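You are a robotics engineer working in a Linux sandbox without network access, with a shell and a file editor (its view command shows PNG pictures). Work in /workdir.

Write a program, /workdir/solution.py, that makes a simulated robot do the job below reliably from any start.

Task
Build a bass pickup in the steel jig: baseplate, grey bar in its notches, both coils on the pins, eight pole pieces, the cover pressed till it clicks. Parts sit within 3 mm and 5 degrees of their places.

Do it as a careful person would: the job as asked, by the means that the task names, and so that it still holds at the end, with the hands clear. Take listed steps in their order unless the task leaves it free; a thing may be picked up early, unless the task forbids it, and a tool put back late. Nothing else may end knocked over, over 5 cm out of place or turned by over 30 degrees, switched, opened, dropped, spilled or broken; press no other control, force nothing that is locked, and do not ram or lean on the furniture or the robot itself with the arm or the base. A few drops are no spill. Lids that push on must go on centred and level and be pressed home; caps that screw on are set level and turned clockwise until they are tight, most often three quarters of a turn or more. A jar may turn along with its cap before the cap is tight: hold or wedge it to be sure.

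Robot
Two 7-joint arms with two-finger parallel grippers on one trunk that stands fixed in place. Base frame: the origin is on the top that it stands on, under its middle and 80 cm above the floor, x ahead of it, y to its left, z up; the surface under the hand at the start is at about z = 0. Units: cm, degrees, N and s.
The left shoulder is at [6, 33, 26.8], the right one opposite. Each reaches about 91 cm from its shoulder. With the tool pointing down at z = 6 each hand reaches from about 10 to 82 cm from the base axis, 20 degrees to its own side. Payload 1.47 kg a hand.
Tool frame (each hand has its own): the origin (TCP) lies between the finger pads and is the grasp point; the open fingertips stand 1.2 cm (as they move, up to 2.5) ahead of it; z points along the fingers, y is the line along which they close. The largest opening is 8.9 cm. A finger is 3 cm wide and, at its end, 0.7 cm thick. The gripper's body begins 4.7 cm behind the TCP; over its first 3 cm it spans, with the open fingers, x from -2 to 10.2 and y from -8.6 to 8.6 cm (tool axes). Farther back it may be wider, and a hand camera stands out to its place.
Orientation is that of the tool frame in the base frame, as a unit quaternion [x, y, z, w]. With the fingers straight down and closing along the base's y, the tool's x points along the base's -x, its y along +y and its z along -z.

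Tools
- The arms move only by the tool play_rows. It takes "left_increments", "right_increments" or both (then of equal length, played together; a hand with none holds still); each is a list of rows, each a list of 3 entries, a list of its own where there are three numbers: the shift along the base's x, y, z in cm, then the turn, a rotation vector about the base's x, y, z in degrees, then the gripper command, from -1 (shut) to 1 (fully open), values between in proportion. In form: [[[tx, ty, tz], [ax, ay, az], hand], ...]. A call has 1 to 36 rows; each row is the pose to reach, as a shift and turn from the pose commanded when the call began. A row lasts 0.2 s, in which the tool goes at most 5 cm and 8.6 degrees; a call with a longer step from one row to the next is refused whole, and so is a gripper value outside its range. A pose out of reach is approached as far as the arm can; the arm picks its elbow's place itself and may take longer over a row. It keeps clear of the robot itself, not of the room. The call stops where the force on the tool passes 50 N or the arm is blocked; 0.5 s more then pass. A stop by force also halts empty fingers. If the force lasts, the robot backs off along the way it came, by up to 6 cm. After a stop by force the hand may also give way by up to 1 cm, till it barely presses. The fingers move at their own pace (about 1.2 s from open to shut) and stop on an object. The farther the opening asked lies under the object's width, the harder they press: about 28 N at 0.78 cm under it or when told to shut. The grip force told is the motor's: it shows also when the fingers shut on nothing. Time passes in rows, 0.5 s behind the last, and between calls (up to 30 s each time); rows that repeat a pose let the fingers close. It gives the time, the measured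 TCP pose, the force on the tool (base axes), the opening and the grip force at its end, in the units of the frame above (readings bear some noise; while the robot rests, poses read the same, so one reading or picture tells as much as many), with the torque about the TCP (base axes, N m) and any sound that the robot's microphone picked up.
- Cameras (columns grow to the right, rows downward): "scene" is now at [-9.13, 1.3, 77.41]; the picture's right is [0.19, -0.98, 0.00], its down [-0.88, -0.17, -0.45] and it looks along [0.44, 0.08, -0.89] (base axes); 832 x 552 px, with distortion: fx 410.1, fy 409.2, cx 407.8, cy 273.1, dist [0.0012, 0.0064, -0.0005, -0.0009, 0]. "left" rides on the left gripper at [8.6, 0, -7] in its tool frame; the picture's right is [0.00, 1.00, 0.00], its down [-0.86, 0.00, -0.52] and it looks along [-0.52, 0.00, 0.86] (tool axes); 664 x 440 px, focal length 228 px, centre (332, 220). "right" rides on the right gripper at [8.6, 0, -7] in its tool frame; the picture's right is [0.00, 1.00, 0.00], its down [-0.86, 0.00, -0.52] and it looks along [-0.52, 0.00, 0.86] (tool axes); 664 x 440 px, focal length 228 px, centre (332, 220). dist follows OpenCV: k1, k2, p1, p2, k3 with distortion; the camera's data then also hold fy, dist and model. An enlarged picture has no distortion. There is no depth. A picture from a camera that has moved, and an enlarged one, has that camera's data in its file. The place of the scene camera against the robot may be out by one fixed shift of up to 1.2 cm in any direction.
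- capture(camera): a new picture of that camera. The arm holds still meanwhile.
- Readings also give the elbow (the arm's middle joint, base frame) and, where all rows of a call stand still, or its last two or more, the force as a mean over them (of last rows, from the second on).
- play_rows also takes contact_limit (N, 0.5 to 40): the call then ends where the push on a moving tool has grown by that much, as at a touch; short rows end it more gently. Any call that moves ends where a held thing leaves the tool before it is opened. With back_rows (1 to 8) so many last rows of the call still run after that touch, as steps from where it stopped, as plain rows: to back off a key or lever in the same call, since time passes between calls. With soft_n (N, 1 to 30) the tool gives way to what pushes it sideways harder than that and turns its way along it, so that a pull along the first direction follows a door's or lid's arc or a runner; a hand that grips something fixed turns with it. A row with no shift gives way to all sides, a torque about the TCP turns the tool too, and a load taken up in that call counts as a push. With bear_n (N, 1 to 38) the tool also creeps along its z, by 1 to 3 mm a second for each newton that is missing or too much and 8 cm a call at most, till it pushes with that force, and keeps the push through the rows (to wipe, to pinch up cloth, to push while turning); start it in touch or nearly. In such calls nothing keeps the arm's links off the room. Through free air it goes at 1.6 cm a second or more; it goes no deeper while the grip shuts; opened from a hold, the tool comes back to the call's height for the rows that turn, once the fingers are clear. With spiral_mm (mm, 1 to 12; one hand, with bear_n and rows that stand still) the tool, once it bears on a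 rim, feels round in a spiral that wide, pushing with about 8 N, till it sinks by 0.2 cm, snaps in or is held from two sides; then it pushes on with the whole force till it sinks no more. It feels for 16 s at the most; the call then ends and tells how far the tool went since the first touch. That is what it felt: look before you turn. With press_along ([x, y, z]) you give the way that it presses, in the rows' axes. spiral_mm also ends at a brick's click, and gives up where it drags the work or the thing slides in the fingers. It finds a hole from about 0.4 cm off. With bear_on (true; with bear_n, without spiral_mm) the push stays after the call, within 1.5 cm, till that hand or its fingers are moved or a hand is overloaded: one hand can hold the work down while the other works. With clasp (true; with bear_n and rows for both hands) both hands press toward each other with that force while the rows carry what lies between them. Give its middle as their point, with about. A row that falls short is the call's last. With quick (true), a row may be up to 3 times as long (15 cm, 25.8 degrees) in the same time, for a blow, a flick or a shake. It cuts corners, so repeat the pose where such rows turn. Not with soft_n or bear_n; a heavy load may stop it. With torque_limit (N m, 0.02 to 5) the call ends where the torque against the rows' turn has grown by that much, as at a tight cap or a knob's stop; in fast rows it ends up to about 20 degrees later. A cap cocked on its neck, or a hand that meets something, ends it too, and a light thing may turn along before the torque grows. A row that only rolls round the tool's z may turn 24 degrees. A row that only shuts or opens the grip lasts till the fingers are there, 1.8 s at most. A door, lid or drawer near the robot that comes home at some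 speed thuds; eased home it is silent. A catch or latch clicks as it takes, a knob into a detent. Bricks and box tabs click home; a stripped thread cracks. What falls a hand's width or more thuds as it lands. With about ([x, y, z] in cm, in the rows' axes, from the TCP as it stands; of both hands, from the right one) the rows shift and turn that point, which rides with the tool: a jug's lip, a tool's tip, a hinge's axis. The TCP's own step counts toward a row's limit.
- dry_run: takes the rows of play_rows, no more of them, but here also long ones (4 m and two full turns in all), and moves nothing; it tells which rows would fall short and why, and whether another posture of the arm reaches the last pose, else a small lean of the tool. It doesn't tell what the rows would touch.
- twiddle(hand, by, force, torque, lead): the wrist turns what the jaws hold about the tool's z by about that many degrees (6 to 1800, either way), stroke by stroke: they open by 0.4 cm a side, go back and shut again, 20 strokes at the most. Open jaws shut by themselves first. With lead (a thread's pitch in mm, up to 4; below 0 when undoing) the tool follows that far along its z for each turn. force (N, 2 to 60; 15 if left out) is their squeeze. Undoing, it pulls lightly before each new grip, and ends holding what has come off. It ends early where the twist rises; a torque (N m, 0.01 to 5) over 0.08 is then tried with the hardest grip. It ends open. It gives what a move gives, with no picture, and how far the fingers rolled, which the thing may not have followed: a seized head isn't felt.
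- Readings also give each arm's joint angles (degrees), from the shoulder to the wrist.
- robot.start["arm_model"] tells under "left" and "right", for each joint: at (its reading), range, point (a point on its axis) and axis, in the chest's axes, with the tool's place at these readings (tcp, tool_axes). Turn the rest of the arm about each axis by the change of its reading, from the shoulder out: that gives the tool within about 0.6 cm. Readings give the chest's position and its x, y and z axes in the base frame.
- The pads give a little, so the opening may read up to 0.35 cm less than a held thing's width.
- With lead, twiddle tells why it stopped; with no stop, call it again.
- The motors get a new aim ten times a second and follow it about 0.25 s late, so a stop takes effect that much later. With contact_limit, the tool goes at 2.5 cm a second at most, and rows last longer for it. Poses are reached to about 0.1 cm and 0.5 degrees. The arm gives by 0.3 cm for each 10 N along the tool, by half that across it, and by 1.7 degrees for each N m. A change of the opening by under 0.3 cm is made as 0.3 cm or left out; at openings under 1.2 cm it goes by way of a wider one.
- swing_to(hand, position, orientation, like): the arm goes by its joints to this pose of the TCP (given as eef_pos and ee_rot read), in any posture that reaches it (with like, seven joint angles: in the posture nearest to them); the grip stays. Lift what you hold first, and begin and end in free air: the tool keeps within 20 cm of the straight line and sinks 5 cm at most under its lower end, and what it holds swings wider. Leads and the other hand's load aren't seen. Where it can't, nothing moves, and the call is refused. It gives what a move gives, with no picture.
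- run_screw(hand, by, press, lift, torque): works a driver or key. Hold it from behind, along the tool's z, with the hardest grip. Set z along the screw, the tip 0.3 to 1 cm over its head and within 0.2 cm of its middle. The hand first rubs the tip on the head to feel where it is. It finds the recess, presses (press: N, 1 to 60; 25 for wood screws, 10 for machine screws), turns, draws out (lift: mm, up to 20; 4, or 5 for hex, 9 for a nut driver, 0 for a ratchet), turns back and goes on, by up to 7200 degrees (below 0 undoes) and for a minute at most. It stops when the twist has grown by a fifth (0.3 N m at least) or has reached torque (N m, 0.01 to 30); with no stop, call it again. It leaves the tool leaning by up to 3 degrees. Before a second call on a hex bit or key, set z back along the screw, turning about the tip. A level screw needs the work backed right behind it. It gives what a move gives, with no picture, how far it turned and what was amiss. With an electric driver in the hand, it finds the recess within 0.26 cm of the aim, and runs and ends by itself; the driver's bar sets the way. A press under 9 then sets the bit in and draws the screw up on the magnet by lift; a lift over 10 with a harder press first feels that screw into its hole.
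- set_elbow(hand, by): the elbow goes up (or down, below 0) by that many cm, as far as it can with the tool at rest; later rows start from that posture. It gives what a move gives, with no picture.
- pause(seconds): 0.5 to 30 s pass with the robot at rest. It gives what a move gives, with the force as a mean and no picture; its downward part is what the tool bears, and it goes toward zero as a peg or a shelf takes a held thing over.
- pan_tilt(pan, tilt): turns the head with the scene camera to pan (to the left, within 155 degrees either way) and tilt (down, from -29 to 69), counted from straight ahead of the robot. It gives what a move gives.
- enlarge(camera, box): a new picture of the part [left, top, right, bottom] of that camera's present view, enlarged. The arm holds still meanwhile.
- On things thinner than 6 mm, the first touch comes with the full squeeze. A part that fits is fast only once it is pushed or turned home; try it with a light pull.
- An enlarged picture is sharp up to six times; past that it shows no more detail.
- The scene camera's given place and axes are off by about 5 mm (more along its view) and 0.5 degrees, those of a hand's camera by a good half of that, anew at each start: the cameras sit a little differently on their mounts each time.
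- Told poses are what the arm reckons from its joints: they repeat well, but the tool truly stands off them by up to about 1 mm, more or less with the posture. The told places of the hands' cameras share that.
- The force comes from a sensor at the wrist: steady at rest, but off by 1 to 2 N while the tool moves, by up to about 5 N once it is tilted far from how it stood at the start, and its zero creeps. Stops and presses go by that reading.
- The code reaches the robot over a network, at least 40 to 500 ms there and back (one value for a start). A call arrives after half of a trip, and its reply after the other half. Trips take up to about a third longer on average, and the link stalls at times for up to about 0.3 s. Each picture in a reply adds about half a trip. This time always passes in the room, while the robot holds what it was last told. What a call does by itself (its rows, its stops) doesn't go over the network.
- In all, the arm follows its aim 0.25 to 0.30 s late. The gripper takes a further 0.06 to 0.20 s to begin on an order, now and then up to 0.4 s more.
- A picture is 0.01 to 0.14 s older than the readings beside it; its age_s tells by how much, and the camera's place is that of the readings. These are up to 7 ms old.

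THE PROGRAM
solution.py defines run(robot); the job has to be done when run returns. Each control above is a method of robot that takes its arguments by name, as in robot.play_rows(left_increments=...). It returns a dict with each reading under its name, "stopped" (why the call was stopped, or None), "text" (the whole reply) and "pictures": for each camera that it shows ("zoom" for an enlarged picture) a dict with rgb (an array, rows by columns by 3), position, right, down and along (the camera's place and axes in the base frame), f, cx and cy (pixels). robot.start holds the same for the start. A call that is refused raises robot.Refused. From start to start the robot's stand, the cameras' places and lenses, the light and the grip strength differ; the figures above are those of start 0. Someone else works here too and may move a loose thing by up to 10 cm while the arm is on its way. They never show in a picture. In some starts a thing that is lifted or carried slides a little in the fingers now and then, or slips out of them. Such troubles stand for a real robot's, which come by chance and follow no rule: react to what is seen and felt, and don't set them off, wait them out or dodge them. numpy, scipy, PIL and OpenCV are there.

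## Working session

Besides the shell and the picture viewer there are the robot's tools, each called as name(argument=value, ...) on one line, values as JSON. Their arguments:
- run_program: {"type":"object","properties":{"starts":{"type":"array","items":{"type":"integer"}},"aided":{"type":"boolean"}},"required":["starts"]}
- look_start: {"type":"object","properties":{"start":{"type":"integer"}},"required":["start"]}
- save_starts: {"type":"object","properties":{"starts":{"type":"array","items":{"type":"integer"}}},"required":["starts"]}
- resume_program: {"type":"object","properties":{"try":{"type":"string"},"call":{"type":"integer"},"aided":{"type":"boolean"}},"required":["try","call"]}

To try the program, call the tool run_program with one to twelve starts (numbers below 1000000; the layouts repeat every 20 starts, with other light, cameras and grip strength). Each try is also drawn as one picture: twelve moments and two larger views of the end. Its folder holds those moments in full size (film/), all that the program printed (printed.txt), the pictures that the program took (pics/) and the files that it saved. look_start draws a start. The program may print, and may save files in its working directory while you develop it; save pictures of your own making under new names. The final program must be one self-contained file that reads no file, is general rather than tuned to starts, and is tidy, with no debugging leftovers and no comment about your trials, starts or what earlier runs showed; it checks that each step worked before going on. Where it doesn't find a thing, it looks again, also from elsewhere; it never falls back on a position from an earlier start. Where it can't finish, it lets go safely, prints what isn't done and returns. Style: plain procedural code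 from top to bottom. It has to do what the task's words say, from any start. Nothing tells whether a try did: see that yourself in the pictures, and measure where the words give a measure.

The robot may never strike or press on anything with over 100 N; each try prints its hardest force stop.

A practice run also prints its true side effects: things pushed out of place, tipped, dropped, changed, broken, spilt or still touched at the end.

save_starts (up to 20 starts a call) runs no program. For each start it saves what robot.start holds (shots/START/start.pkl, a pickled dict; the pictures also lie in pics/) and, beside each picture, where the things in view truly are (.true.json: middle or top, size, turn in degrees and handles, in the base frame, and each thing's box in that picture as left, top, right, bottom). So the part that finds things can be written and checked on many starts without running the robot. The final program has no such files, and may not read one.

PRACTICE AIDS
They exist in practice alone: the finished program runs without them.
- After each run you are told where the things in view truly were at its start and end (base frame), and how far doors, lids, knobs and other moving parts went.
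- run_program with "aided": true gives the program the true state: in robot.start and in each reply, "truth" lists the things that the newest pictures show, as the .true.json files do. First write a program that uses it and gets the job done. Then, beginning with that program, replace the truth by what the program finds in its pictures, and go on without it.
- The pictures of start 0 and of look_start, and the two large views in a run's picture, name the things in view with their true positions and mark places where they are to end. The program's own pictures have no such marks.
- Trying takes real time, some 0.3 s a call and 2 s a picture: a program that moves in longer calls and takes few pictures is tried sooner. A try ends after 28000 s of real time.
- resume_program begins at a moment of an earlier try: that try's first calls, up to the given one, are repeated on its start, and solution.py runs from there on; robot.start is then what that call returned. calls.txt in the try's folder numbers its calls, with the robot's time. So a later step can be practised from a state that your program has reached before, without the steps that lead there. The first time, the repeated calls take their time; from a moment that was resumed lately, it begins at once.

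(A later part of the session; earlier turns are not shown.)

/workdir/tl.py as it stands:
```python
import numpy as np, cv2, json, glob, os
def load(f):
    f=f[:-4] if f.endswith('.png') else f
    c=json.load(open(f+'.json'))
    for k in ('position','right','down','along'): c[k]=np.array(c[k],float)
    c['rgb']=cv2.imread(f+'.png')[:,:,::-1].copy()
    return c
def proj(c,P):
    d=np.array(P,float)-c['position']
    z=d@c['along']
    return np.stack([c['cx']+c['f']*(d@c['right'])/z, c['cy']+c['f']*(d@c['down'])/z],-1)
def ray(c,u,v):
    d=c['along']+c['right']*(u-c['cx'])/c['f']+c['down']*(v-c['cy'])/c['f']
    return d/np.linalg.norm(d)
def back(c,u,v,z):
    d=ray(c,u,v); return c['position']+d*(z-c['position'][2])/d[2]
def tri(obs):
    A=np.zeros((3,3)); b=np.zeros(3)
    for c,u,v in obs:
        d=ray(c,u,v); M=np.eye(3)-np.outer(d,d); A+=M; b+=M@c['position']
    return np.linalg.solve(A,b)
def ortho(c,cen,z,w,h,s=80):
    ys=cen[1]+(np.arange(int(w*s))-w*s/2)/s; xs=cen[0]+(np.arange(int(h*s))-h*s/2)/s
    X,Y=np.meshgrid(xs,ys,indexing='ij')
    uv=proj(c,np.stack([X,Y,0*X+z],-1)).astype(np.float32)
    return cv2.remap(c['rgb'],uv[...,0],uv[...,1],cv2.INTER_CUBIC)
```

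```bash
cd /workdir; d=$(ls -d runs/* | tail -1); ls $d; cat $d/printed.txt
```

```text
calls.txt
film
film.png
pics
printed.txt
solution.py
z001_calib.pkl
z002_calib.pkl
z003_calib.pkl
z004_calib.pkl
z005_calib.pkl
z006_plate_pre.pkl
z007_plate_grip.pkl
z008_plate_over.pkl
z009_plate_in.pkl
z010_bar_pre.pkl
z011_bar_grip.pkl
z012_bar_over.pkl
z013_bar_in.pkl
z014_coil_pre.pkl
z015_coil_grip.pkl
z016_coil_over.pkl
z017_coil_in.pkl
z018_coil_pre.pkl
z019_coil_grip.pkl
z020_coil_over.pkl
z021_coil_in.pkl
z022_pole_pre.pkl
z023_pole_grip.pkl
z024_pole_over.pkl
z025_pole_in.pkl
z026_pole_pre.pkl
z027_pole_grip.pkl
z028_pole_over.pkl
z029_pole_over.pkl
z030_pole_over.pkl
z031_pole_in.pkl
z032_pole_over.pkl
z033_pole_over.pkl
z034_pole_over.pkl
z035_pole_pre.pkl
z036_pole_grip.pkl
z037_pole_over.pkl
z038_pole_in.pkl
z039_cover_pre.pkl
z040_cover_grip.pkl
z041_cover_over.pkl
z042_cover_set.pkl
z043_cover_press.pkl
z044_cover_in.pkl
3  right [ 25. -50.  35.] -> [ 26.03 -45.81  34.76] stopped in row 10 (right hand): the arm was blocked (hand on something F [-0.6, 1.1, 0.7] w 8.9 0.1 [  21  -58  -26  134  -25  100 -139] []
swing [32.97, 25.03, 18.02] [100.1, -17.6, -71.5, 130.4, 159.9, -57.1, -49.4]
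12  left [28.2  8.5 11. ] -> [28.2   8.5  10.94]  F [-0.1, 0.0, -0.8] w 8.9 0.1 [164 -37 -96 128 134 -57 -84] []
       calib [('jig', [28.2, 8.5, 2.7], -90.0, 0), ('board', [28.2, 8.5, 2.3], -90.0, 0)]
14  left [28.2  8.5 11. ] -> [28.26  8.51 11.01]  F [-0.1, 0.1, -0.4] w 8.9 0.1 [ 167  -30 -103  127  142  -52  -48] []
       calib [('jig', [28.2, 8.5, 2.7], -90.0, 0), ('board', [28.2, 8.5, 2.3], -90.0, 0)]
16  left [28.2  8.5 11. ] -> [28.23  8.47 11.03]  F [0.0, 0.2, -0.3] w 8.9 0.0 [ 167  -30 -103  127  142  -52   -2] []
       calib [('jig', [28.2, 8.5, 2.7], -90.0, 0), ('board', [28.2, 8.5, 2.3], -90.0, 0)]
18  left [28.2  8.5 11. ] -> [28.21  8.48 11.01]  F [0.1, 0.1, -0.1] w 8.9 0.0 [ 167  -30 -103  127  142  -52   42] []
       calib [('jig', [28.2, 8.5, 2.7], -90.0, 0), ('board', [28.2, 8.5, 2.3], -90.0, 0)]
20  left [28.2  8.5 11. ] -> [28.21  8.48 11.02]  F [0.0, 0.1, -0.1] w 8.9 0.1 [ 167  -30 -103  127  142  -53   87] []
       calib [('jig', [28.2, 8.5, 2.7], -90.0, 0), ('board', [28.2, 8.5, 2.3], -90.0, 0)]
24  left [34.7 31.5  9. ] -> [34.68 31.52  8.96]  F [-0.5, -0.5, -0.1] w 6.59 0.0 [112 -59 -83 143 115 -70 -18] []
       plate_pre [('baseplate', [34.7, 31.5, 2.5], -90.0, 0)]
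25  left [34.7 31.5  4.1] -> [34.66 31.48  4.04]  F [0.0, 0.1, -0.4] w 6.59 0.0 [116 -60 -92 145 107 -64 -13] []
27 touch left [34.7 31.5  3. ] -> [34.74 31.51  3.58] stopped in row 7 (left hand): the force on the tool changed by as much F [0.2, -0.2, 0.7] w 6.59 0.2 [117 -60 -93 145 106 -64 -13] []
28  left [34.7  31.5   3.83] -> [34.72 31.5   3.78]  F [0.0, 0.0, 0.0] w 6.59 0.1 [116 -59 -92 145 107 -64 -13] []
30 grip left [34.7  31.5   3.83] -> [34.71 31.51  3.79]  F [-0.4, -0.1, 0.2] w 5.6 27.4 [116 -59 -92 145 107 -64 -13] []
       plate_grip [('baseplate', [34.7, 31.5, 2.5], -90.0, 0)]
31  left [34.7 31.5  8. ] -> [34.7  31.57  7.89] stopped in row 3 (left hand): the held thing left the tool; the comman F [0.4, 0.4, -0.2] w 4.19 0.1 [113 -59 -85 143 114 -68 -17] []
33  left [28.2  8.5  8. ] -> [28.23  8.48  8.  ]  F [0.3, -0.6, -0.2] w 4.8 0.0 [165 -51 -94 132 120 -62  18] []
34  left [28.2   8.5   6.63] -> [28.23  8.56  6.58]  F [0.2, 0.2, -0.5] w 4.8 0.1 [166 -51 -96 133 118 -61  19] []
       plate_over [('jig', [28.2, 8.5, 2.7], -90.0, 0), ('board', [28.2, 8.5, 2.3], -90.0, 0)]
36 set left [28.2   8.5   5.33] -> [28.27  8.52  6.12] stopped in row 7 (left hand): the force on the tool changed by as much F [0.0, 0.3, 0.3] w 4.8 0.0 [166 -51 -97 133 117 -60  19] []
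38 open left [28.2   8.5   6.12] -> [28.27  8.52  6.12]  F [0.2, 0.0, -0.3] w 6.59 0.1 [166 -51 -97 133 117 -60  19] []
39  left [28.2  8.5 11. ] -> [28.2   8.59 11.03]  F [0.0, -0.1, -0.3] w 6.59 0.1 [162 -50 -89 130 124 -66  16] []
       plate_in [('jig', [28.2, 8.5, 2.7], -90.0, 0), ('board', [28.2, 8.5, 2.3], -90.0, 0)]
   SHORT
42  left [20.8 31.5  9. ] -> [20.95 30.99  9.03]  F [0.6, 0.0, -0.4] w 3.01 0.0 [101 -66 -61 170 122 -71   2] []
       bar_pre [('bar', [20.8, 31.5, 2.6], -90.0, 0)]
44  left [20.8  31.5   4.92] -> [20.79 31.48  4.91]  F [0.0, -0.3, -0.3] w 3.01 0.1 [102 -62 -71 174 112 -64   5] []
46 grip left [20.8  31.5   4.92] -> [20.79 31.49  4.92]  F [-0.3, 0.0, -0.2] w 1.25 27.9 [102 -62 -71 174 112 -64   5] []
       bar_grip [('bar', [20.8, 31.5, 2.6], -90.0, 0)]
47  left [20.8 31.5  9. ] -> [20.85 31.46  9.  ]  F [0.0, -0.2, -0.8] w 1.25 27.9 [ 99 -67 -61 171 122 -71   1] []
49  left [28.2  8.5  9. ] -> [28.31  8.48  8.99]  F [0.0, 0.2, -0.9] w 1.25 27.6 [164 -50 -93 131 122 -63  16] []
50  left [28.2   8.5   7.22] -> [28.26  8.49  7.28]  F [-0.5, 0.0, -1.3] w 1.25 28.1 [166 -50 -95 132 119 -61  18] []
       bar_over [('bar', [28.2, 8.5, 4.9], -90.0, 0), ('jig', [28.2, 8.5, 2.7], -90.0, 0), ('board', [28.2, 8.5, 2.3], -90.0, 0)]
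54 set left [28.2   8.5   5.82] -> [28.27  8.5   6.02] stopped in row 14 (left hand): the force on the tool changed by as muc F [-0.2, 0.1, 0.2] w 1.25 27.9 [167 -50 -97 133 118 -60  19] []
56 open left [28.2   8.5   6.02] -> [28.27  8.5   6.02]  F [-0.1, 0.1, -0.3] w 2.05 0.1 [167 -50 -97 133 118 -60  19] []
57  left [28.2  8.5 11. ] -> [28.24  8.44 11.03]  F [0.4, -0.3, -0.5] w 2.05 0.1 [162 -49 -89 130 124 -65  15] []
       bar_in [('bar', [28.3, 8.5, 3.7], -90.0, 0), ('jig', [28.2, 8.5, 2.7], -90.0, 0), ('board', [28.2, 8.5, 2.3], -90.0, 0)]
59  left [26.7 31.5  9. ] -> [26.74 31.43  8.99]  F [0.1, -0.1, 0.0] w 3.97 0.1 [103 -61 -71 160 117 -69  -7] []
       coil_pre [('coil', [26.7, 31.5, 2.2], -90.0, 0)]
61  left [26.7 31.5  4.6] -> [26.72 31.41  4.66]  F [-0.2, 0.3, -0.5] w 3.97 0.2 [107 -58 -81 162 108 -63  -3] []
63 grip left [26.7 31.5  4.6] -> [26.72 31.41  4.63]  F [0.0, 0.1, -0.3] w 2.4 27.8 [107 -58 -81 162 108 -62  -3] []
       coil_grip [('coil', [26.7, 31.5, 2.2], -90.0, 0)]
65  left [26.7 31.5  9.6] -> [26.74 31.49  9.65]  F [-0.1, -0.2, -0.7] w 2.4 27.7 [103 -61 -70 159 119 -70  -8] []
67  left [29.45  8.5   9.6 ] -> [29.53  8.41  9.57]  F [-0.3, 0.1, -1.1] w 2.4 28.1 [164 -50 -93 129 122 -64  14] []
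68  left [29.45  8.5   8.6 ] -> [29.48  8.45  8.59]  F [-0.2, -0.3, -1.1] w 2.4 27.6 [165 -50 -95 130 121 -63  15] []
       coil_over [('bar', [28.3, 8.5, 3.7], -90.0, 0), ('coil', [29.5, 8.5, 5.8], -90.0, 1), ('jig', [28.2, 8.5, 2.7], -90.0, 0)]
72 set left [29.45  8.5   6.8 ] -> [29.52  8.4   7.36] stopped in row 16 (left hand): the force on the tool changed by as muc F [-0.1, 0.3, -0.7] w 2.4 27.2 [166 -50 -97 130 120 -62  16] []
74 open left [29.45  8.5   7.36] -> [29.53  8.42  7.36]  F [0.1, 0.2, -0.4] w 3.17 0.1 [166 -50 -97 130 119 -61  16] []
75  left [29.45  8.5  12.  ] -> [29.5   8.5  12.06]  F [0.0, 0.0, -0.6] w 3.17 0.0 [162 -49 -89 128 125 -67  12] []
       coil_in [('bar', [28.3, 8.5, 3.7], -90.0, 0), ('coil', [29.8, 8.5, 4.4], -90.0, 18), ('jig', [28.2, 8.5, 2.7], -90.0, 0), ('board', [28.2, 8.5, 2.3], -90.0, 0)]
78  left [31.7 21.   9. ] -> [31.82 21.05  8.99]  F [-0.1, -0.1, -0.7] w 3.97 0.0 [134 -26 -95 138 142 -46  67] []
       coil_pre [('coil', [31.7, 21.0, 2.2], 0.0, 0)]
80  left [31.7 21.   4.9] -> [31.72 20.97  4.89]  F [-0.2, -0.1, -0.6] w 3.97 0.0 [ 145  -29 -106  140  136  -41   74] []
82 grip left [31.7 21.   4.9] -> [31.73 20.98  4.9 ]  F [-0.4, 0.0, -0.2] w 2.4 27.9 [ 145  -28 -106  140  136  -41   74] []
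       coil_grip [('coil', [31.7, 21.0, 2.2], 0.0, 0)]
84  left [31.7 21.   9.9] -> [31.73 20.97  9.93]  F [-0.2, -0.4, -0.6] w 2.4 28.2 [132 -25 -93 137 145 -48  65] []
87  left [26.95  8.5   9.9 ] -> [27.55  9.9   9.91] stopped in row 11 (left hand): the held thing left the tool; the comma F [-0.5, -0.3, -0.5] w 1.34 0.1 [160 -44 -91 134 126 -60  24] []
88  left [26.95  8.5   8.9 ] -> [26.99  8.5   8.88]  F [-0.1, -0.7, 0.0] w 1.34 0.0 [165 -44 -94 132 125 -59  27] []
       coil_over [('bar', [28.3, 8.5, 3.7], -90.0, 0), ('coil', [29.9, 8.4, 4.4], -91.0, 16), ('coil', [26.9, 10.8, 4.5], -96.0, 7), ('jig', [28.2, 8.5, 2.7], -90.0, 0)]
92 set left [26.95  8.5   7.1 ] -> [27.08  8.48  7.81] stopped in row 16 (left hand): the force on the tool changed by as muc F [0.1, -0.4, 2.4] w 1.34 0.0 [166 -45 -96 133 124 -58  28] []
93 open left [26.95  8.5   7.81] -> [26.97  8.46  7.82]  F [-0.4, -0.4, -0.1] w 3.17 0.0 [166 -45 -96 133 124 -58  28] []
94  left [26.95  8.5  12.  ] -> [26.92  8.5  11.94]  F [0.1, -0.2, -0.8] w 3.17 0.0 [162 -44 -89 131 129 -63  24] []
       coil_in [('bar', [28.2, 8.5, 3.7], -90.0, 0), ('coil', [30.0, 8.4, 4.3], -90.0, 16), ('coil', [26.9, 10.8, 4.5], -95.0, 7), ('jig', [28.2, 8.5, 2.7], -90.0, 0), ('board', [28.2, 8.5, 2.3], -90.0, 0)]
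96  left [28.2  8.5 18. ] -> [28.23  8.51 17.99]  F [-0.3, 0.2, -0.8] w 3.17 0.1 [158 -44 -82 124 134 -72  19] []
swing [28.2, 8.44, 18.05] [47.6, -24.0, 0.3, 148.5, 0.2, 55.6, -42.3]
101  left [24.9 -4.   9.5] -> [24.88 -4.04  9.48]  F [-0.1, -0.3, -0.3] w 2.18 0.1 [ 53   2  10 139  -1  39 -26] []
       pole_pre [('piece', [24.9, -4.0, 2.7], -90.0, 0)]
103  left [24.9 -4.   5.5] -> [24.87 -3.96  5.51]  F [0.2, 0.0, -0.1] w 2.18 0.2 [ 53   8  10 140  -2  32 -25] []
105 grip left [24.9 -4.   5.5] -> [24.87 -3.97  5.5 ]  F [0.1, 0.2, -0.3] w 0.96 27.6 [ 53   8  10 140  -3  32 -25] []
       pole_grip [('piece', [24.9, -4.0, 2.7], -90.0, 1)]
106  left [24.9 -4.  11. ] -> [24.88 -4.03 10.98]  F [-0.2, -0.4, -0.7] w 0.96 27.9 [ 52   0  11 138   0  42 -27] []
108  left [29.45 11.35 11.  ] -> [29.43 11.4  11.01]  F [-0.3, 0.1, -0.6] w 0.96 28.0 [ 43 -18   0 157   0  41 -48] []
109  left [29.45 11.35 10.  ] -> [29.45 11.35 10.03]  F [0.0, 0.3, -0.6] w 0.96 27.9 [ 42 -16   0 157   0  39 -47] []
       pole_over [('piece', [29.5, 11.3, 7.2], -90.0, 0)]
112 set left [29.45 11.35  8.5 ] -> [29.51 11.32  9.14] stopped in row 12 (left hand): the force on the tool changed by as muc F [0.3, -0.2, 0.4] w 0.96 27.5 [ 42 -15   0 158   0  37 -47] []
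114 open left [29.45 11.35  9.14] -> [29.51 11.32  9.13]  F [0.0, 0.2, -0.2] w 1.98 0.1 [ 42 -15   0 158   0  37 -47] []
115  left [29.45 11.35 11.  ] -> [29.46 11.3  11.04]  F [0.1, -0.3, 0.1] w 1.98 0.0 [ 42 -18   0 157   0  41 -47] []
       pole_in [('bar', [28.2, 8.5, 3.7], -90.0, 0), ('coil', [30.0, 8.4, 4.3], -90.0, 16), ('coil', [26.9, 10.8, 4.5], -95.0, 7), ('jig', [28.2, 8.5, 2.7], -90.0, 0), ('board', [28.2, 8.5, 2.3], -90.0, 0)]
117  left [24.9 -8.2  9.5] -> [24.84 -8.22  9.51]  F [-0.3, 0.0, -0.3] w 1.98 0.2 [ 52   9  14 131  -3  41 -22] []
       pole_pre [('piece', [24.9, -8.2, 2.7], -90.0, 0)]
119  left [24.9 -8.2  5.5] -> [24.88 -8.14  5.45]  F [0.0, 0.1, -0.5] w 1.98 0.1 [ 52  14  13 132  -6  35 -21] []
121 grip left [24.9 -8.2  5.5] -> [24.88 -8.13  5.46]  F [-0.1, 0.2, -0.5] w 0.96 28.0 [ 52  14  13 132  -6  34 -21] []
       pole_grip [('piece', [24.9, -8.2, 2.7], -90.0, 0)]
122  left [24.9 -8.2 11. ] -> [24.87 -8.17 11.1 ]  F [-0.4, -0.3, -0.4] w 0.96 27.5 [ 51   7  15 130  -2  43 -23] []
124  left [29.45  9.45 11.  ] -> [29.46  9.48 10.95]  F [-0.3, -0.3, -0.6] w 0.96 28.3 [ 41 -15   4 154   2  41 -46] []
125  left [29.45  9.45 10.  ] -> [29.47  9.48 10.03]  F [0.0, -0.4, -0.7] w 0.96 27.5 [ 41 -14   5 155   2  39 -46] []
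       pole_over [('coil', [30.0, 8.4, 4.3], -90.0, 16), ('piece', [29.5, 9.4, 7.3], -119.0, 0)]
128 set left [29.45  9.45  8.5 ] -> [29.51  9.45  9.1 ] stopped in row 12 (left hand): the force on the tool changed by as muc F [0.0, 0.1, 0.6] w 0.96 28.5 [ 41 -12   5 155   2  37 -46] []
130 open left [29.45  9.45  9.1 ] -> [29.51  9.45  9.1 ]  F [-0.3, -0.1, -0.2] w 1.98 0.0 [ 41 -12   5 155   2  37 -46] []
131  left [29.45  9.45 11.  ] -> [29.42  9.51 10.96]  F [0.1, -0.3, 0.1] w 1.98 0.1 [ 41 -16   5 154   2  41 -46] []
133  left [ 24.9 -12.4   9.5] -> [ 24.95 -12.3    9.53]  F [0.0, 0.1, -0.2] w 1.98 0.0 [ 51  15  17 122  -6  44 -18] []
136  left [ 24.9 -12.4   5.5] -> [ 24.88 -12.48   5.54]  F [-0.3, 0.1, -0.2] w 1.98 0.1 [ 52  20  16 123  -9  38 -16] []
137 grip left [ 24.9 -12.4   5.5] -> [ 24.84 -12.36   5.53]  F [-0.1, 0.0, -0.1] w 0.96 28.0 [ 52  20  16 123  -9  38 -16] []
139  left [ 24.9 -12.4  11. ] -> [ 24.92 -12.32  11.01]  F [0.2, 0.0, -0.9] w 0.96 27.7 [ 50  14  18 122  -6  46 -18] []
140  left [29.45  7.55 11.  ] -> [29.37  7.6  10.98]  F [-0.7, -0.2, -0.7] w 0.96 28.0 [ 38 -13   9 152   3  41 -45] []
141  left [29.45  7.55 10.  ] -> [29.42  7.54 10.02]  F [0.0, -0.1, -0.4] w 0.96 28.1 [ 38 -11   9 152   3  39 -45] []
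       pole_over [('coil', [30.0, 8.4, 4.3], -90.0, 16), ('piece', [29.4, 7.5, 7.2], -90.0, 0)]
145 set left [29.45  7.55  8.5 ] -> [29.46  7.52  9.17] stopped in row 12 (left hand): the force on the tool changed by as muc F [0.5, 0.2, 0.4] w 0.96 28.3 [ 38 -10  10 153   3  37 -45] []
146 open left [29.45  7.55  9.17] -> [29.46  7.52  9.16]  F [0.3, 0.1, -0.5] w 2.05 0.0 [ 38 -10  10 153   3  37 -45] []
147  left [29.45  7.55 11.  ] -> [29.46  7.49 11.01]  F [-0.1, 0.0, -0.5] w 1.98 0.1 [ 38 -13   9 152   3  41 -45] []
149  left [ 24.9 -16.6   9.5] -> [ 24.88 -16.66   9.5 ]  F [-0.1, 0.2, -0.9] w 1.98 0.1 [ 51  22  20 112 -10  47 -14] []
151  left [ 24.9 -16.6   5.5] -> [ 24.84 -16.6    5.44]  F [0.1, 0.2, -0.6] w 1.98 0.2 [ 52  27  18 114 -12  42 -12] []
153 grip left [ 24.9 -16.6   5.5] -> [ 24.84 -16.6    5.45]  F [0.1, 0.2, -0.5] w 0.96 28.3 [ 52  27  18 114 -12  42 -12] []
154  left [ 24.9 -16.6  11. ] -> [ 24.9  -16.63  10.96]  F [-0.2, -0.3, -0.9] w 0.96 28.0 [ 50  21  20 112  -9  49 -14] []
156  left [29.45  5.65 11.  ] -> [29.43  5.67 11.  ]  F [0.0, -0.3, -0.3] w 0.96 28.1 [ 36 -10  14 149   4  41 -43] []
157  left [29.45  5.65 10.  ] -> [29.44  5.66  9.97]  F [0.0, 0.2, -0.9] w 0.96 28.0 [ 36  -8  14 150   3  39 -43] []
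       pole_over [('piece', [29.4, 5.6, 7.2], -90.0, 0)]
160 set left [29.45  5.65  8.5 ] -> [29.48  5.63  9.1 ] stopped in row 11 (left hand): the force on the tool changed by as muc F [0.2, -0.2, -0.1] w 0.96 28.1 [ 35  -7  14 150   3  37 -43] []
162 open left [29.45  5.65  9.1 ] -> [29.48  5.63  9.1 ]  F [0.2, -0.2, -0.2] w 1.98 0.0 [ 35  -7  14 150   3  37 -43] []
163  left [29.45  5.65 11.  ] -> [29.44  5.65 11.02]  F [-0.1, 0.0, -0.4] w 1.98 0.0 [ 36 -10  14 149   4  41 -43] []
       pole_in [('bar', [28.2, 8.5, 3.7], -90.0, 0), ('coil', [30.0, 8.4, 4.3], -90.0, 16), ('coil', [26.9, 10.8, 4.5], -96.0, 7), ('jig', [28.2, 8.5, 2.7], -90.0, 0), ('board', [28.2, 8.5, 2.3], -90.0, 0)]
164  left [20.7 -4.   9.5] -> [20.65 -4.02  9.45]  F [-0.2, 0.0, -0.2] w 1.98 0.0 [ 43  -1  26 142   0  39 -22] []
166  left [20.7 -4.   5.5] -> [20.71 -3.97  5.47]  F [0.0, 0.1, -0.5] w 1.98 0.1 [ 43   6  25 144  -5  31 -18] []
168 grip left [20.7 -4.   5.5] -> [20.72 -3.99  5.5 ]  F [0.3, 0.0, -0.2] w 0.96 27.5 [ 43   6  25 144  -5  31 -18] []
169  left [20.7 -4.  11. ] -> [20.72 -4.03 11.  ]  F [-0.4, 0.2, -0.3] w 0.96 27.9 [ 42  -3  26 142   2  41 -23] []
170  left [26.95 11.35 11.  ] -> [26.94 11.37 11.01]  F [-0.1, -0.1, -0.6] w 0.96 27.7 [ 36 -22  11 160   6  42 -49] []
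171  left [26.95 11.35 10.  ] -> [26.95 11.32 10.02]  F [-0.1, -0.1, -0.7] w 0.96 27.4 [ 35 -21  12 161   6  40 -49] []
       pole_over [('coil', [26.9, 10.8, 4.5], -96.0, 7), ('piece', [27.0, 11.3, 7.2], -90.0, 0)]
175 set left [26.95 11.35  8.5 ] -> [26.94 11.33  9.14] stopped in row 12 (left hand): the force on the tool changed by as muc F [-0.2, 0.4, 0.3] w 0.96 27.9 [ 35 -19  12 161   6  38 -48] []
176 open left [26.95 11.35  9.14] -> [26.94 11.33  9.13]  F [-0.2, 0.2, -0.6] w 1.98 0.0 [ 35 -19  12 161   6  38 -48] []
177  left [26.95 11.35 11.  ] -> [26.9  11.32 10.98]  F [-0.5, 0.0, -0.4] w 1.98 0.1 [ 36 -22  11 160   6  42 -49] []
180  left [20.7 -8.2  9.5] -> [20.74 -8.19  9.52]  F [-0.4, 0.3, -0.4] w 1.98 0.0 [ 43   7  27 134  -5  40 -16] []
181  left [20.7 -8.2  5.5] -> [20.73 -8.17  5.41]  F [0.1, 0.5, -0.4] w 1.98 0.0 [ 44  13  26 135 -10  34 -12] []
183 grip left [20.7 -8.2  5.5] -> [20.73 -8.17  5.42]  F [0.1, 0.5, -0.3] w 0.96 27.9 [ 44  13  26 135 -10  34 -12] []
185  left [20.7 -8.2 11. ] -> [20.69 -8.17 10.95]  F [0.3, 0.5, -0.8] w 0.96 27.8 [ 42   5  28 133  -3  43 -17] []
187  left [26.95  9.45 11.  ] -> [26.98  9.48 10.97]  F [-0.4, -0.1, -0.4] w 0.96 28.4 [ 34 -20  15 157   7  42 -47] []
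188  left [26.95  9.45 10.  ] -> [26.9   9.45  9.89]  F [-0.1, -0.3, -0.8] w 0.96 27.6 [ 34 -18  15 158   7  39 -47] []
       pole_over [('coil', [26.9, 10.8, 4.5], -96.0, 7), ('piece', [26.8, 11.3, 6.3], -90.0, 7), ('piece', [26.9, 9.4, 7.1], -90.0, 1)]
191 set left [26.95  9.45  8.5 ] -> [26.94  9.46  9.09] stopped in row 10 (left hand): the force on the tool changed by as muc F [-0.5, 0.3, 0.1] w 0.96 27.9 [ 34 -16  15 158   7  37 -47] []
193 open left [26.95  9.45  9.09] -> [26.94  9.46  9.09]  F [-0.2, 0.3, -0.5] w 1.98 0.1 [ 34 -16  15 158   7  37 -47] []
193  left [26.95  9.45 11.  ] -> [26.91  9.45 10.98]  F [0.0, -0.3, -0.5] w 1.98 0.0 [ 34 -20  15 157   7  42 -47] []
196  left [ 20.7 -12.4   9.5] -> [ 20.66 -12.45   9.5 ]  F [-0.3, 0.0, -0.2] w 1.98 0.1 [ 44  14  28 125 -10  43 -11] []
197  left [ 20.7 -12.4   5.5] -> [ 20.68 -12.35   5.52]  F [-0.3, 0.4, -0.2] w 1.98 0.1 [ 46  19  27 126 -14  37  -8] []
199 grip left [ 20.7 -12.4   5.5] -> [ 20.68 -12.36   5.5 ]  F [-0.3, 0.2, -0.4] w 0.96 27.9 [ 46  19  27 126 -14  37  -8] []
200  left [ 20.7 -12.4  11. ] -> [ 20.74 -12.42  11.05]  F [0.2, -0.4, -0.7] w 0.96 27.7 [ 43  12  29 124  -8  45 -12] []
202  left [26.95  7.55 11.  ] -> [26.91  7.55 11.02]  F [0.0, -0.4, -0.4] w 0.96 27.7 [ 33 -17  19 155   8  42 -45] []
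203  left [26.95  7.55 10.  ] -> [26.92  7.59 10.  ]  F [-0.3, 0.0, -0.4] w 0.96 28.0 [ 32 -15  19 155   8  39 -45] []
       pole_over [('piece', [26.8, 9.4, 6.3], -90.0, 7), ('piece', [26.9, 7.5, 7.2], -90.0, 0)]
206 set left [26.95  7.55  8.5 ] -> [26.95  7.55  9.16] stopped in row 11 (left hand): the force on the tool changed by as muc F [0.0, 0.5, 0.3] w 0.96 27.4 [ 32 -14  19 156   7  37 -45] []
208 open left [26.95  7.55  9.16] -> [26.96  7.54  9.16]  F [0.0, 0.5, -0.2] w 1.98 0.0 [ 32 -14  19 156   7  37 -45] []
209  left [26.95  7.55 11.  ] -> [26.97  7.49 11.  ]  F [-0.2, -0.1, -0.6] w 1.98 0.1 [ 33 -17  19 155   8  41 -45] []
211  left [ 20.7 -16.6   9.5] -> [ 20.72 -16.63   9.47]  F [-0.1, -0.1, -0.2] w 1.98 0.1 [ 46  22  29 116 -14  46  -6] []
       pole_pre [('piece', [20.7, -16.6, 2.7], -90.0, 0)]
212  left [ 20.7 -16.6   5.5] -> [ 20.68 -16.62   5.48]  F [0.2, -0.4, -0.4] w 1.98 0.1 [ 47  26  27 117 -18  41  -4] []
214 grip left [ 20.7 -16.6   5.5] -> [ 20.67 -16.62   5.44]  F [0.1, -0.3, -1.0] w 0.96 28.1 [ 47  26  27 117 -18  41  -4] []
       pole_grip [('piece', [20.7, -16.6, 2.7], -90.0, 0)]
216  left [ 20.7 -16.6  11. ] -> [ 20.66 -16.58  10.92]  F [-0.3, 0.5, -0.9] w 0.96 18.4 [ 45  20  30 115 -13  48  -7] []
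218  left [26.95  5.65 11.  ] -> [26.99  5.69 10.9 ]  F [-0.3, 0.2, -0.5] w 0.93 28.3 [ 30 -14  23 152   8  41 -44] []
219  left [26.95  5.65 10.  ] -> [26.94  5.67  9.95]  F [0.0, 0.1, -0.9] w 0.93 28.1 [ 30 -12  23 152   7  39 -43] []
       pole_over [('piece', [26.8, 7.5, 6.3], -90.0, 7), ('piece', [26.9, 5.6, 7.2], -104.0, 1)]
223 set left [26.95  5.65  8.5 ] -> [26.94  5.64  8.5 ]  F [-0.1, 0.1, -1.1] w 0.93 28.1 [ 30 -10  24 153   6  36 -42] []
224 open left [26.95  5.65  8.5 ] -> [26.94  5.65  8.5 ]  F [-0.2, -0.1, -1.0] w 1.98 0.1 [ 30 -10  24 153   6  36 -42] []
225  left [26.95  5.65 11.  ] -> [26.99  5.69 10.95]  F [-0.1, 0.4, -0.5] w 1.98 0.1 [ 30 -14  23 152   8  41 -44] []
       pole_in [('bar', [28.2, 8.5, 3.7], -90.0, 0), ('coil', [30.0, 8.4, 4.3], -90.0, 16), ('coil', [26.9, 10.8, 4.5], -96.0, 7), ('piece', [26.8, 7.5, 6.3], -91.0, 7), ('jig', [28.2, 8.5, 2.7], -90.0, 0), ('board', [28.2, 8.5, 2.3], -90.0, 0)]
229  left [33.  -5.   9.5] -> [32.99 -5.05  9.5 ]  F [0.1, -0.2, -0.1] w 7.23 0.0 [  32   12   23  128   -7   42 -120] []
       cover_pre [('cover', [33.0, -5.0, 2.7], 0.0, 0)]
230  left [33.   -5.    4.66] -> [33.01 -5.21  5.1 ]  F [-2.1, 0.2, 8.0] w 7.33 2.2 [  32   17   22  129  -11   34 -118] []
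   SHORT
232 grip left [33.   -5.    4.66] -> [33.11 -5.4   5.39]  F [-1.4, -1.5, 11.1] w 5.57 25.7 [  32   17   22  129  -11   34 -118] []
       cover_grip [('cover', [33.1, -5.4, 2.7], 0.0, 0)]
   SHORT
234  left [33.   -5.   10.16] -> [32.85 -4.6   9.34]  F [0.0, 0.2, -0.5] w 5.57 25.7 [  31   11   24  129   -7   41 -120] []
237  left [28.2   8.5  10.16] -> [28.27  8.49 10.17]  F [-0.2, 0.0, -0.7] w 5.57 25.1 [ 27 -16  22 155   9  40 -49] []
238  left [28.2   8.5   9.36] -> [28.26  8.53  9.41]  F [0.0, 0.2, -0.8] w 5.57 25.5 [ 26 -14  22 156   8  38 -48] []
       cover_over [('bar', [28.3, 8.5, 3.7], -90.0, 0), ('coil', [30.0, 8.4, 4.3], -90.0, 16), ('cover', [28.2, 8.5, 6.7], 90.0, 1)]
241 set left [28.2   8.5   6.36] -> [28.31  8.48  9.07] stopped in row 8 (left hand): the force on the tool changed by as much F [-0.1, 0.3, 0.8] w 5.57 25.4 [ 26 -13  22 156   8  37 -48] []
       cover_set [('bar', [28.3, 8.5, 3.7], -90.0, 0), ('coil', [30.0, 8.4, 4.3], -90.0, 16), ('coil', [26.9, 10.8, 4.6], -95.0, 1), ('cover', [28.3, 8.4, 6.4], 90.0, 1), ('jig', [28.2, 8.5, 2.7], -90.0, 0), ('board', [28.2, 8.5, 2.3], -90.0, 0)]
244 press left [28.2   8.5   5.86] -> [28.36  8.34  8.85] stopped in row 15 (left hand): the force on the tool changed by as muc F [-0.5, -0.5, 1.5] w 5.57 25.9 [ 26 -12  22 155   8  37 -48] []
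t: 244.5
left_eef_pos: [28.36, 8.34, 8.85]
left_ee_rot: [-0.707, 0.708, 0.001, 0.001]
left_wrist_force: [-0.5, -0.5, 1.5]
left_ft_torque: [-0.01, 0.01, 0.02]
left_gripper_width: 5.57
left_finger_force: 25.9
left_joint angles: [26.3, -12.5, 22.5, 155.2, 7.7, 36.8, -47.9]
left_elbow: [3.68, 31.9, 56.49]
right_eef_pos: [26.0, -45.69, 34.78]
right_ee_rot: [0.336, 0.942, -0.016, 0.003]
right_wrist_force: [0.2, 0.4, 0.3]
right_ft_torque: [-0.06, 0.05, 0.01]
right_gripper_width: 8.9
right_finger_force: 0.0
right_joint angles: [20.9, -57.8, -26.5, 133.8, -24.4, 100.6, -139.3]
right_elbow: [-13.99, -43.09, 46.39]
left joints allow a turn about the tool's z of: [130.0, -260.0]
chest position: [-0.01, 0.02, 26.8]
chest axes: [[1.0, 0.0, 0.0], [0.0, 1.0, 0.0], [0.0, 0.0, 1.0]]
head pan, tilt: [10.7, 63.2]
hardest press of base, trunk or arm so far: 58 N
stops so far: 1
stopped in row 15 (left hand): the force on the tool changed by as much as was asked; the commanded pose now lies on the row's line, as far along as the tool got
       cover_press [('bar', [28.4, 8.5, 3.7], -90.0, 0), ('coil', [30.0, 8.4, 4.3], -90.0, 16), ('coil', [26.9, 10.8, 4.5], -95.0, 5), ('cover', [28.3, 8.3, 6.2], 90.0, 3), ('jig', [28.3, 8.5, 2.7], -90.0, 0), ('board', [28.3, 8.5, 2.3], -90.0, 0)]
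246 open left [28.2   8.5   8.85] -> [28.29  8.53  8.81]  F [-0.2, 0.0, -0.7] w 6.94 0.1 [ 26 -13  22 156   8  36 -49] []
247  left [28.2  8.5 12. ] -> [28.25  8.5  12.04]  F [0.0, -0.1, -0.3] w 6.94 0.1 [ 27 -19  21 154  10  43 -50] []
       cover_in [('bar', [28.4, 8.5, 3.7], -90.0, 0), ('coil', [30.0, 8.4, 4.3], -90.0, 16), ('coil', [26.9, 10.8, 4.5], -95.0, 6), ('cover', [28.3, 8.4, 6.2], 90.0, 3), ('jig', [28.3, 8.5, 2.7], -90.0, 0), ('board', [28.3, 8.5, 2.3], -90.0, 0)]
```

View /workdir/runs/007_start0/film.png

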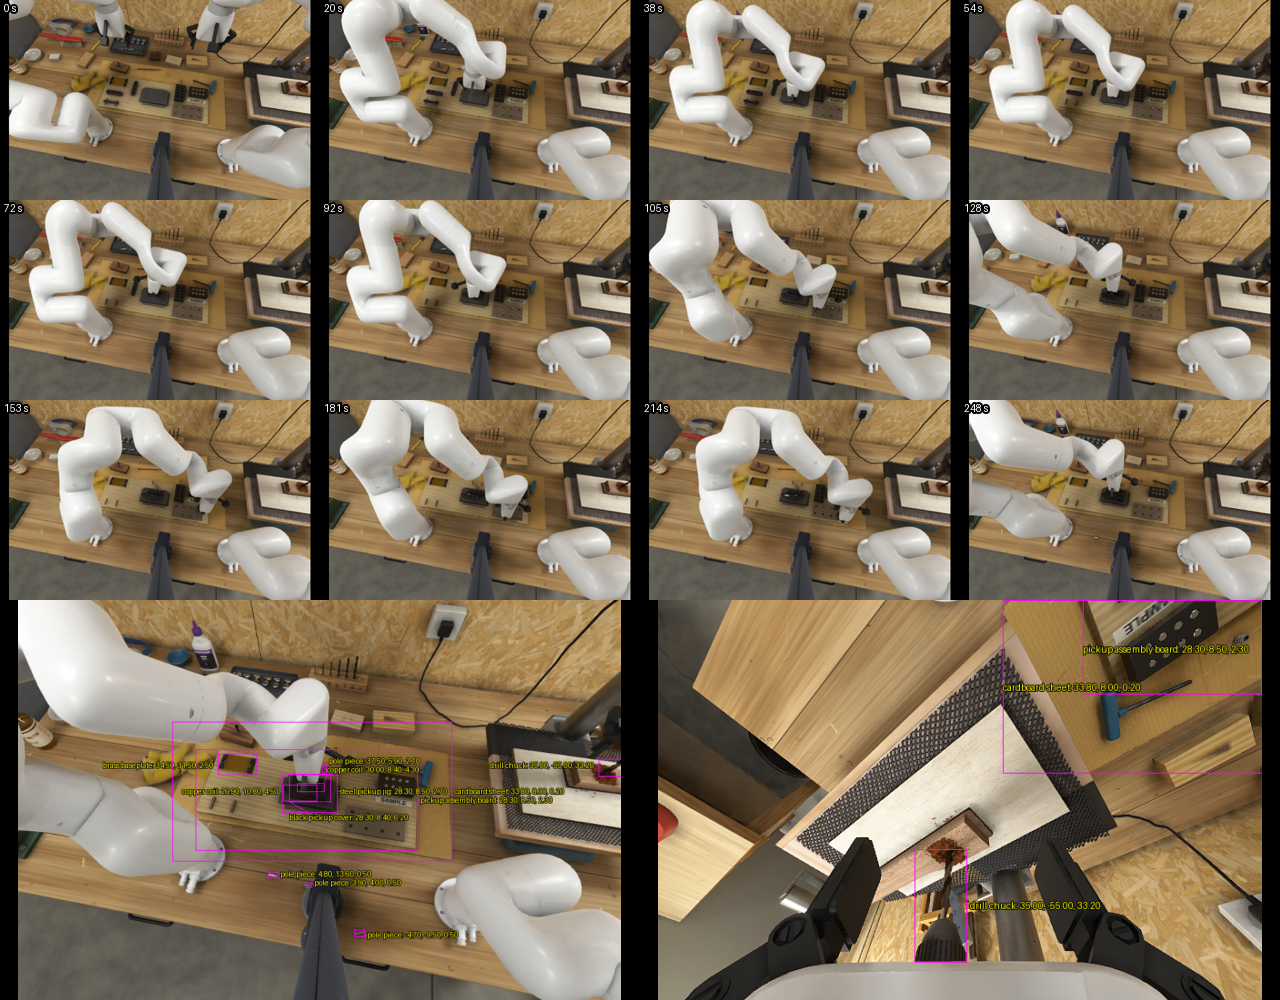

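```bash
cd /workdir; cat > pm.py <<'EOF'
import sys,cv2,numpy as np,os,pickle,glob
out=sys.argv[1]; cols=int(sys.argv[2]); d=sys.argv[3]
ims=[]
for k in sys.argv[4:]:
    f=glob.glob(f'{d}/z{int(k):03d}_*.pkl')[0]
    im=pickle.load(open(f,'rb'))['pic']['rgb'][:,:,::-1].copy()
    cv2.putText(im,os.path.basename(f),(5,15),0,.5,(0,0,255),1); ims.append(im)
while len(ims)%cols: ims.append(np.zeros_like(ims[0]))
cv2.imwrite(out,np.vstack([np.hstack(ims[i:i+cols]) for i in range(0,len(ims),cols)]))
EOF
python3 pm.py v/a.png 2 runs/007_start0 3 6 7 10 11 12; python3 pm.py v/b.png 2 runs/007_start0 14 15 19 22 23 24 39 40
```

```text
(no output)
```

View /workdir/v/a.png

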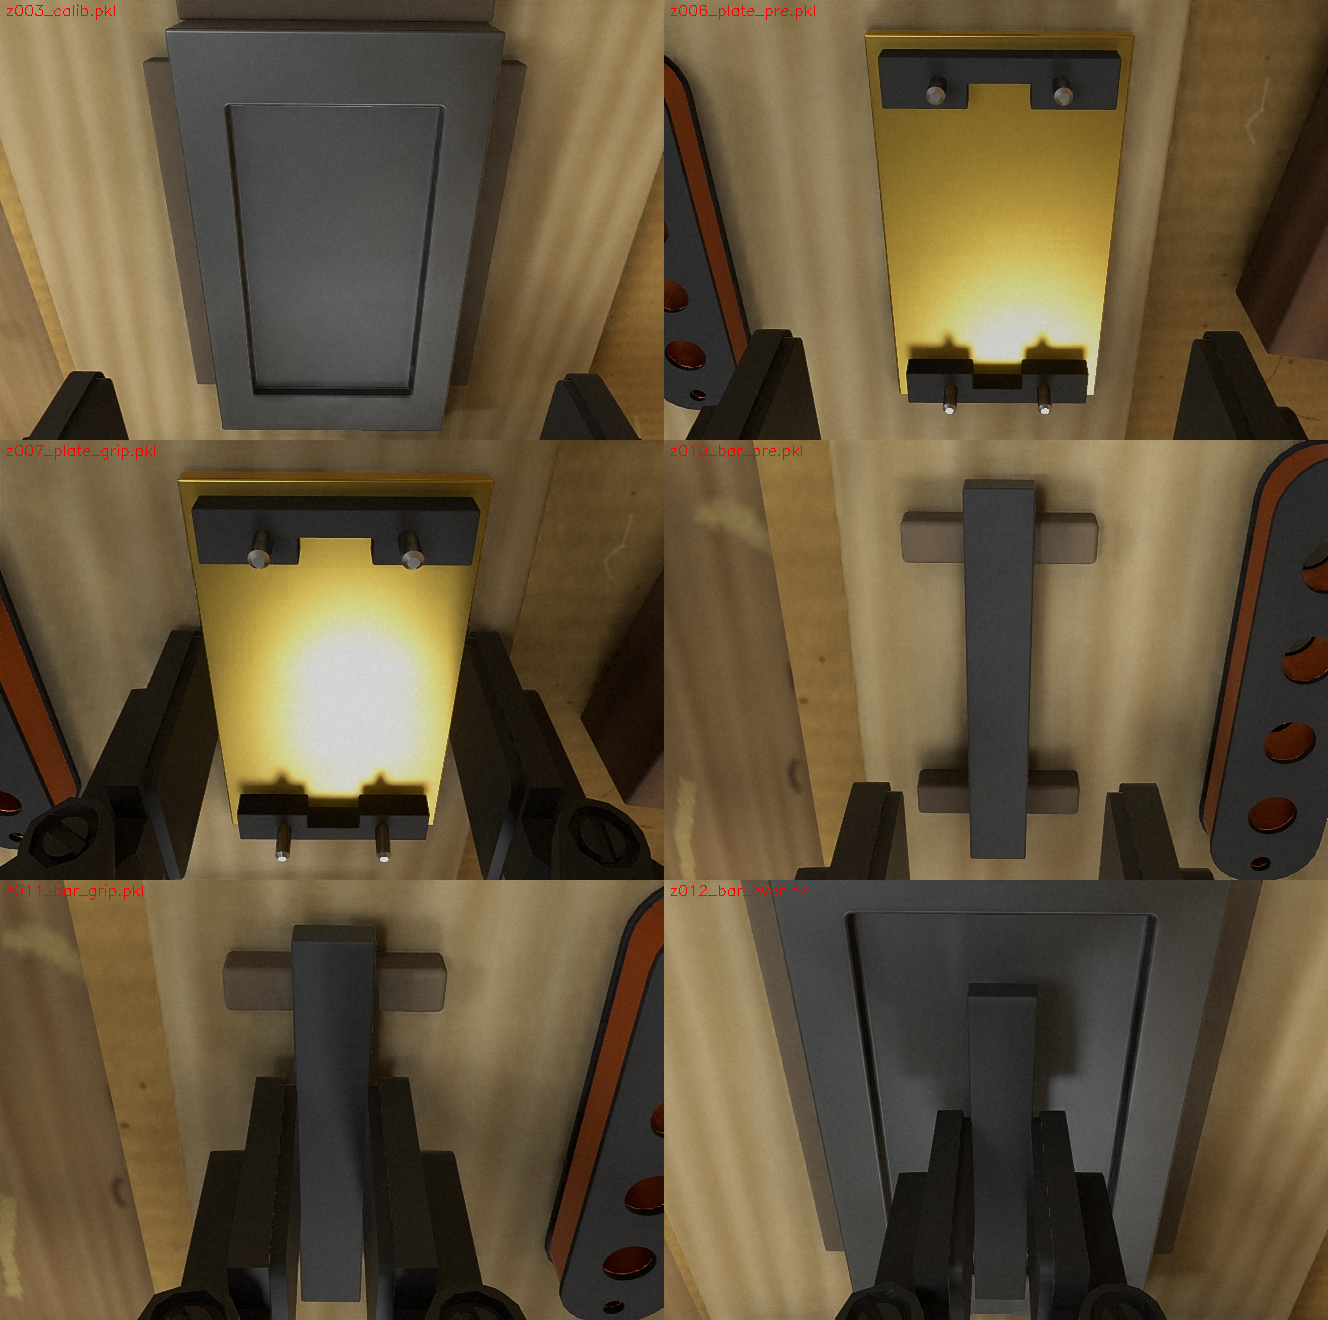

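View /workdir/v/b.png

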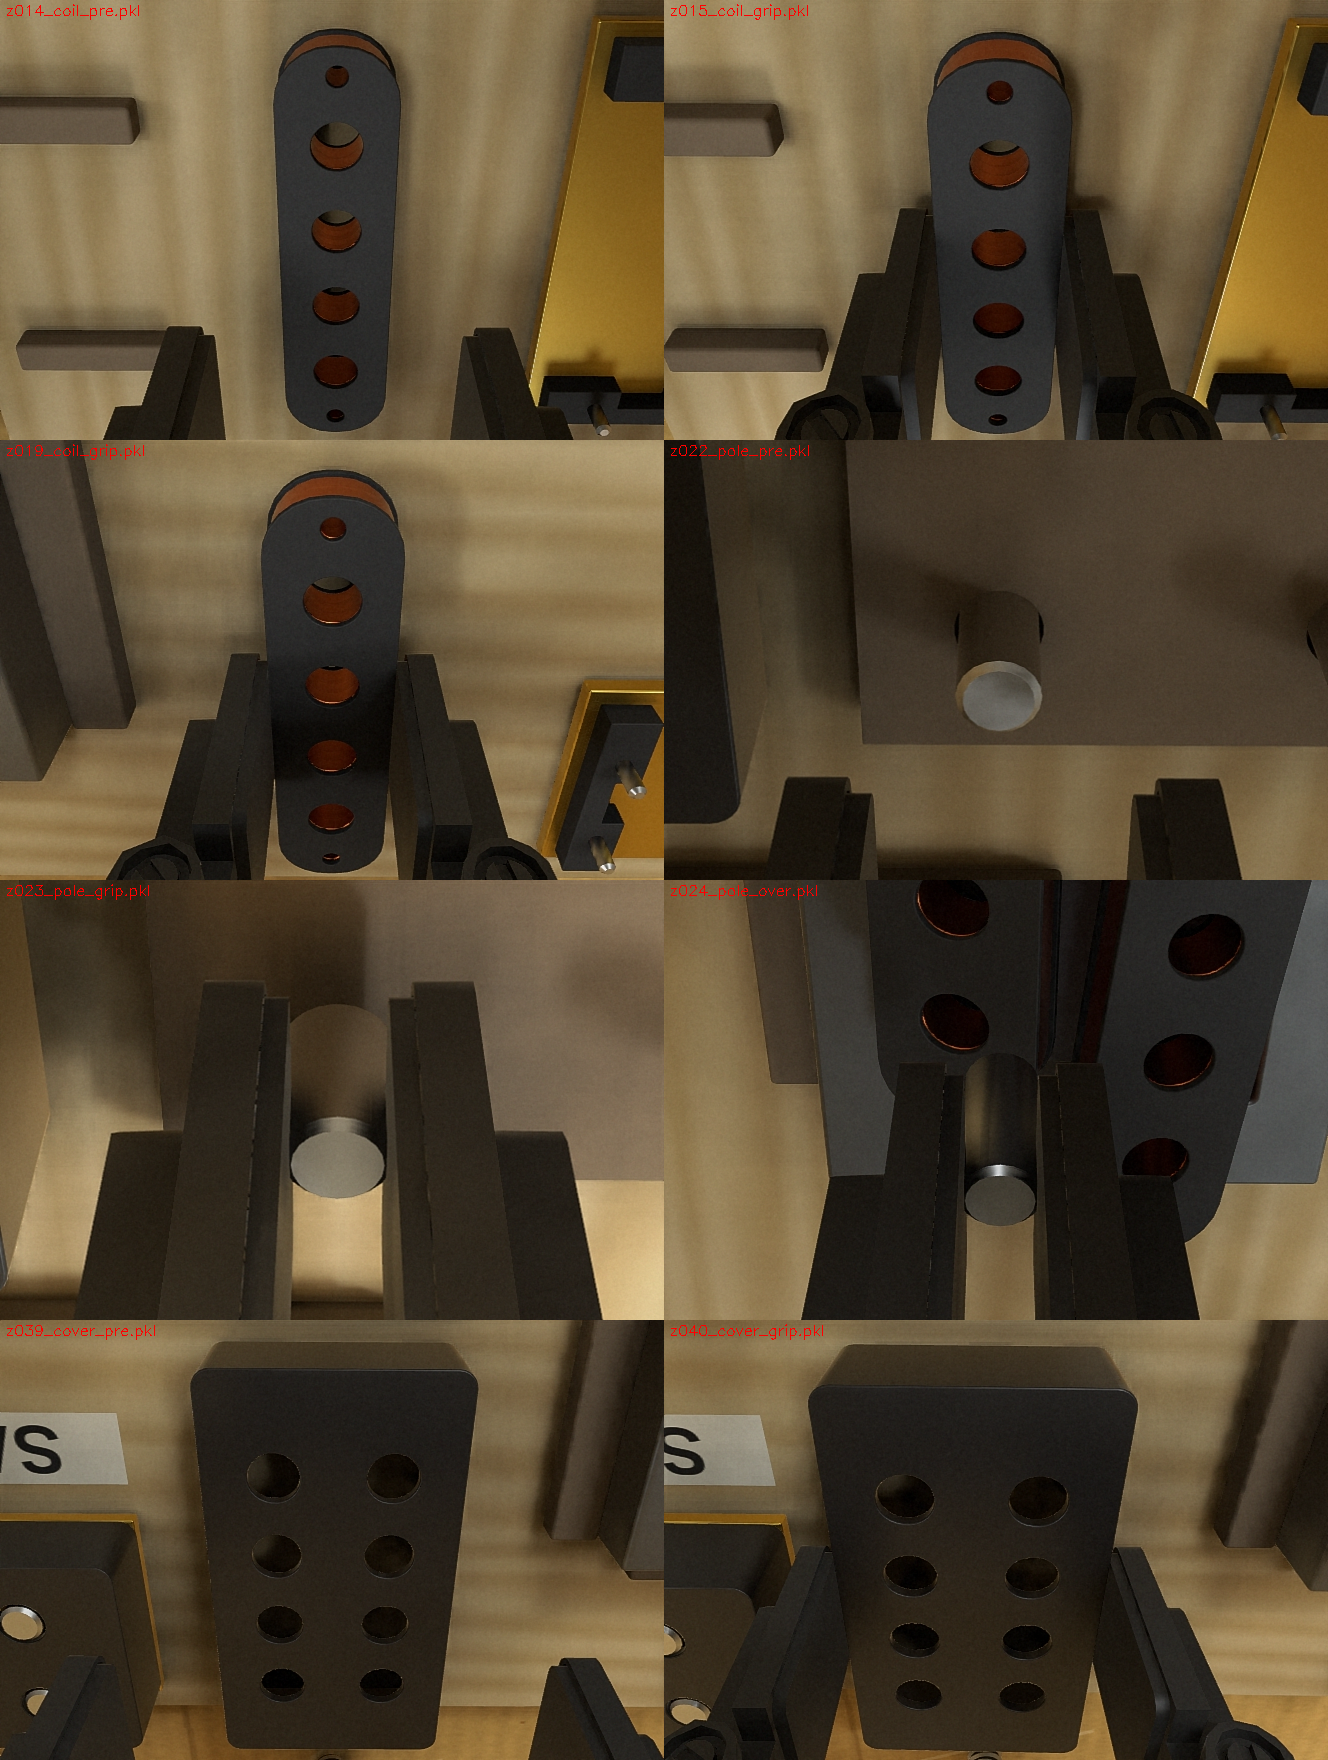

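```bash
cd /workdir; python3 -c "
from tl import *
np.set_printoptions(precision=3,suppress=True)
P='runs/002_start0/pics/'
a=load(P+'022_zoom');b=load(P+'029_zoom')
for n,pa,pb in [('brass corner',(1193-664,615-440),(331,1502-1320)),('brass corner',(784-664,615-440),(37,1502-1320)),('pole',(1112-664,705-440),(265,1579-1320)),('pole',(864-664,705-440),(94,1579-1320))]:
    print(n,tri([(a,*pa),(b,*pb)]))
a=load(P+'024_zoom');b=load(P+'026_zoom')
print(tri([(a,381,1047-880),(b,1084-664,1049-880)]))
for u,v in [(77,988),(559,989),(107,1187),(531,1187)]: print(back(a,u,v-880,2.4))
"
python3 pm.py v/a.png 2 runs/007_start0 39 40; python3 - <<'EOF'
import cv2,glob
fs=sorted(glob.glob('/workdir/runs/007_start0/film/*.png')); print(fs, cv2.imread(fs[0]).shape)
EOF
```

```text
brass corner [ 32.326 -10.089   1.821]
brass corner [ 32.329 -20.221   1.823]
pole [ 33.779 -12.315   4.056]
pole [ 33.746 -18.014   4.096]
[20.836 -8.381  3.702]
[ 19.206 -18.335   2.4  ]
[19.238 -2.524  2.4  ]
[ 26.624 -18.371   2.4  ]
[26.625 -2.545  2.4  ]
['/workdir/runs/007_start0/film/00_0s.png', '/workdir/runs/007_start0/film/01_20s.png', '/workdir/runs/007_start0/film/02_38s.png', '/workdir/runs/007_start0/film/03_54s.png', '/workdir/runs/007_start0/film/04_72s.png', '/workdir/runs/007_start0/film/05_92s.png', '/workdir/runs/007_start0/film/06_105s.png', '/workdir/runs/007_start0/film/07_128s.png', '/workdir/runs/007_start0/film/08_153s.png', '/workdir/runs/007_start0/film/09_181s.png', '/workdir/runs/007_start0/film/10_214s.png', '/workdir/runs/007_start0/film/11_248s.png'] (400, 640, 3)
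```

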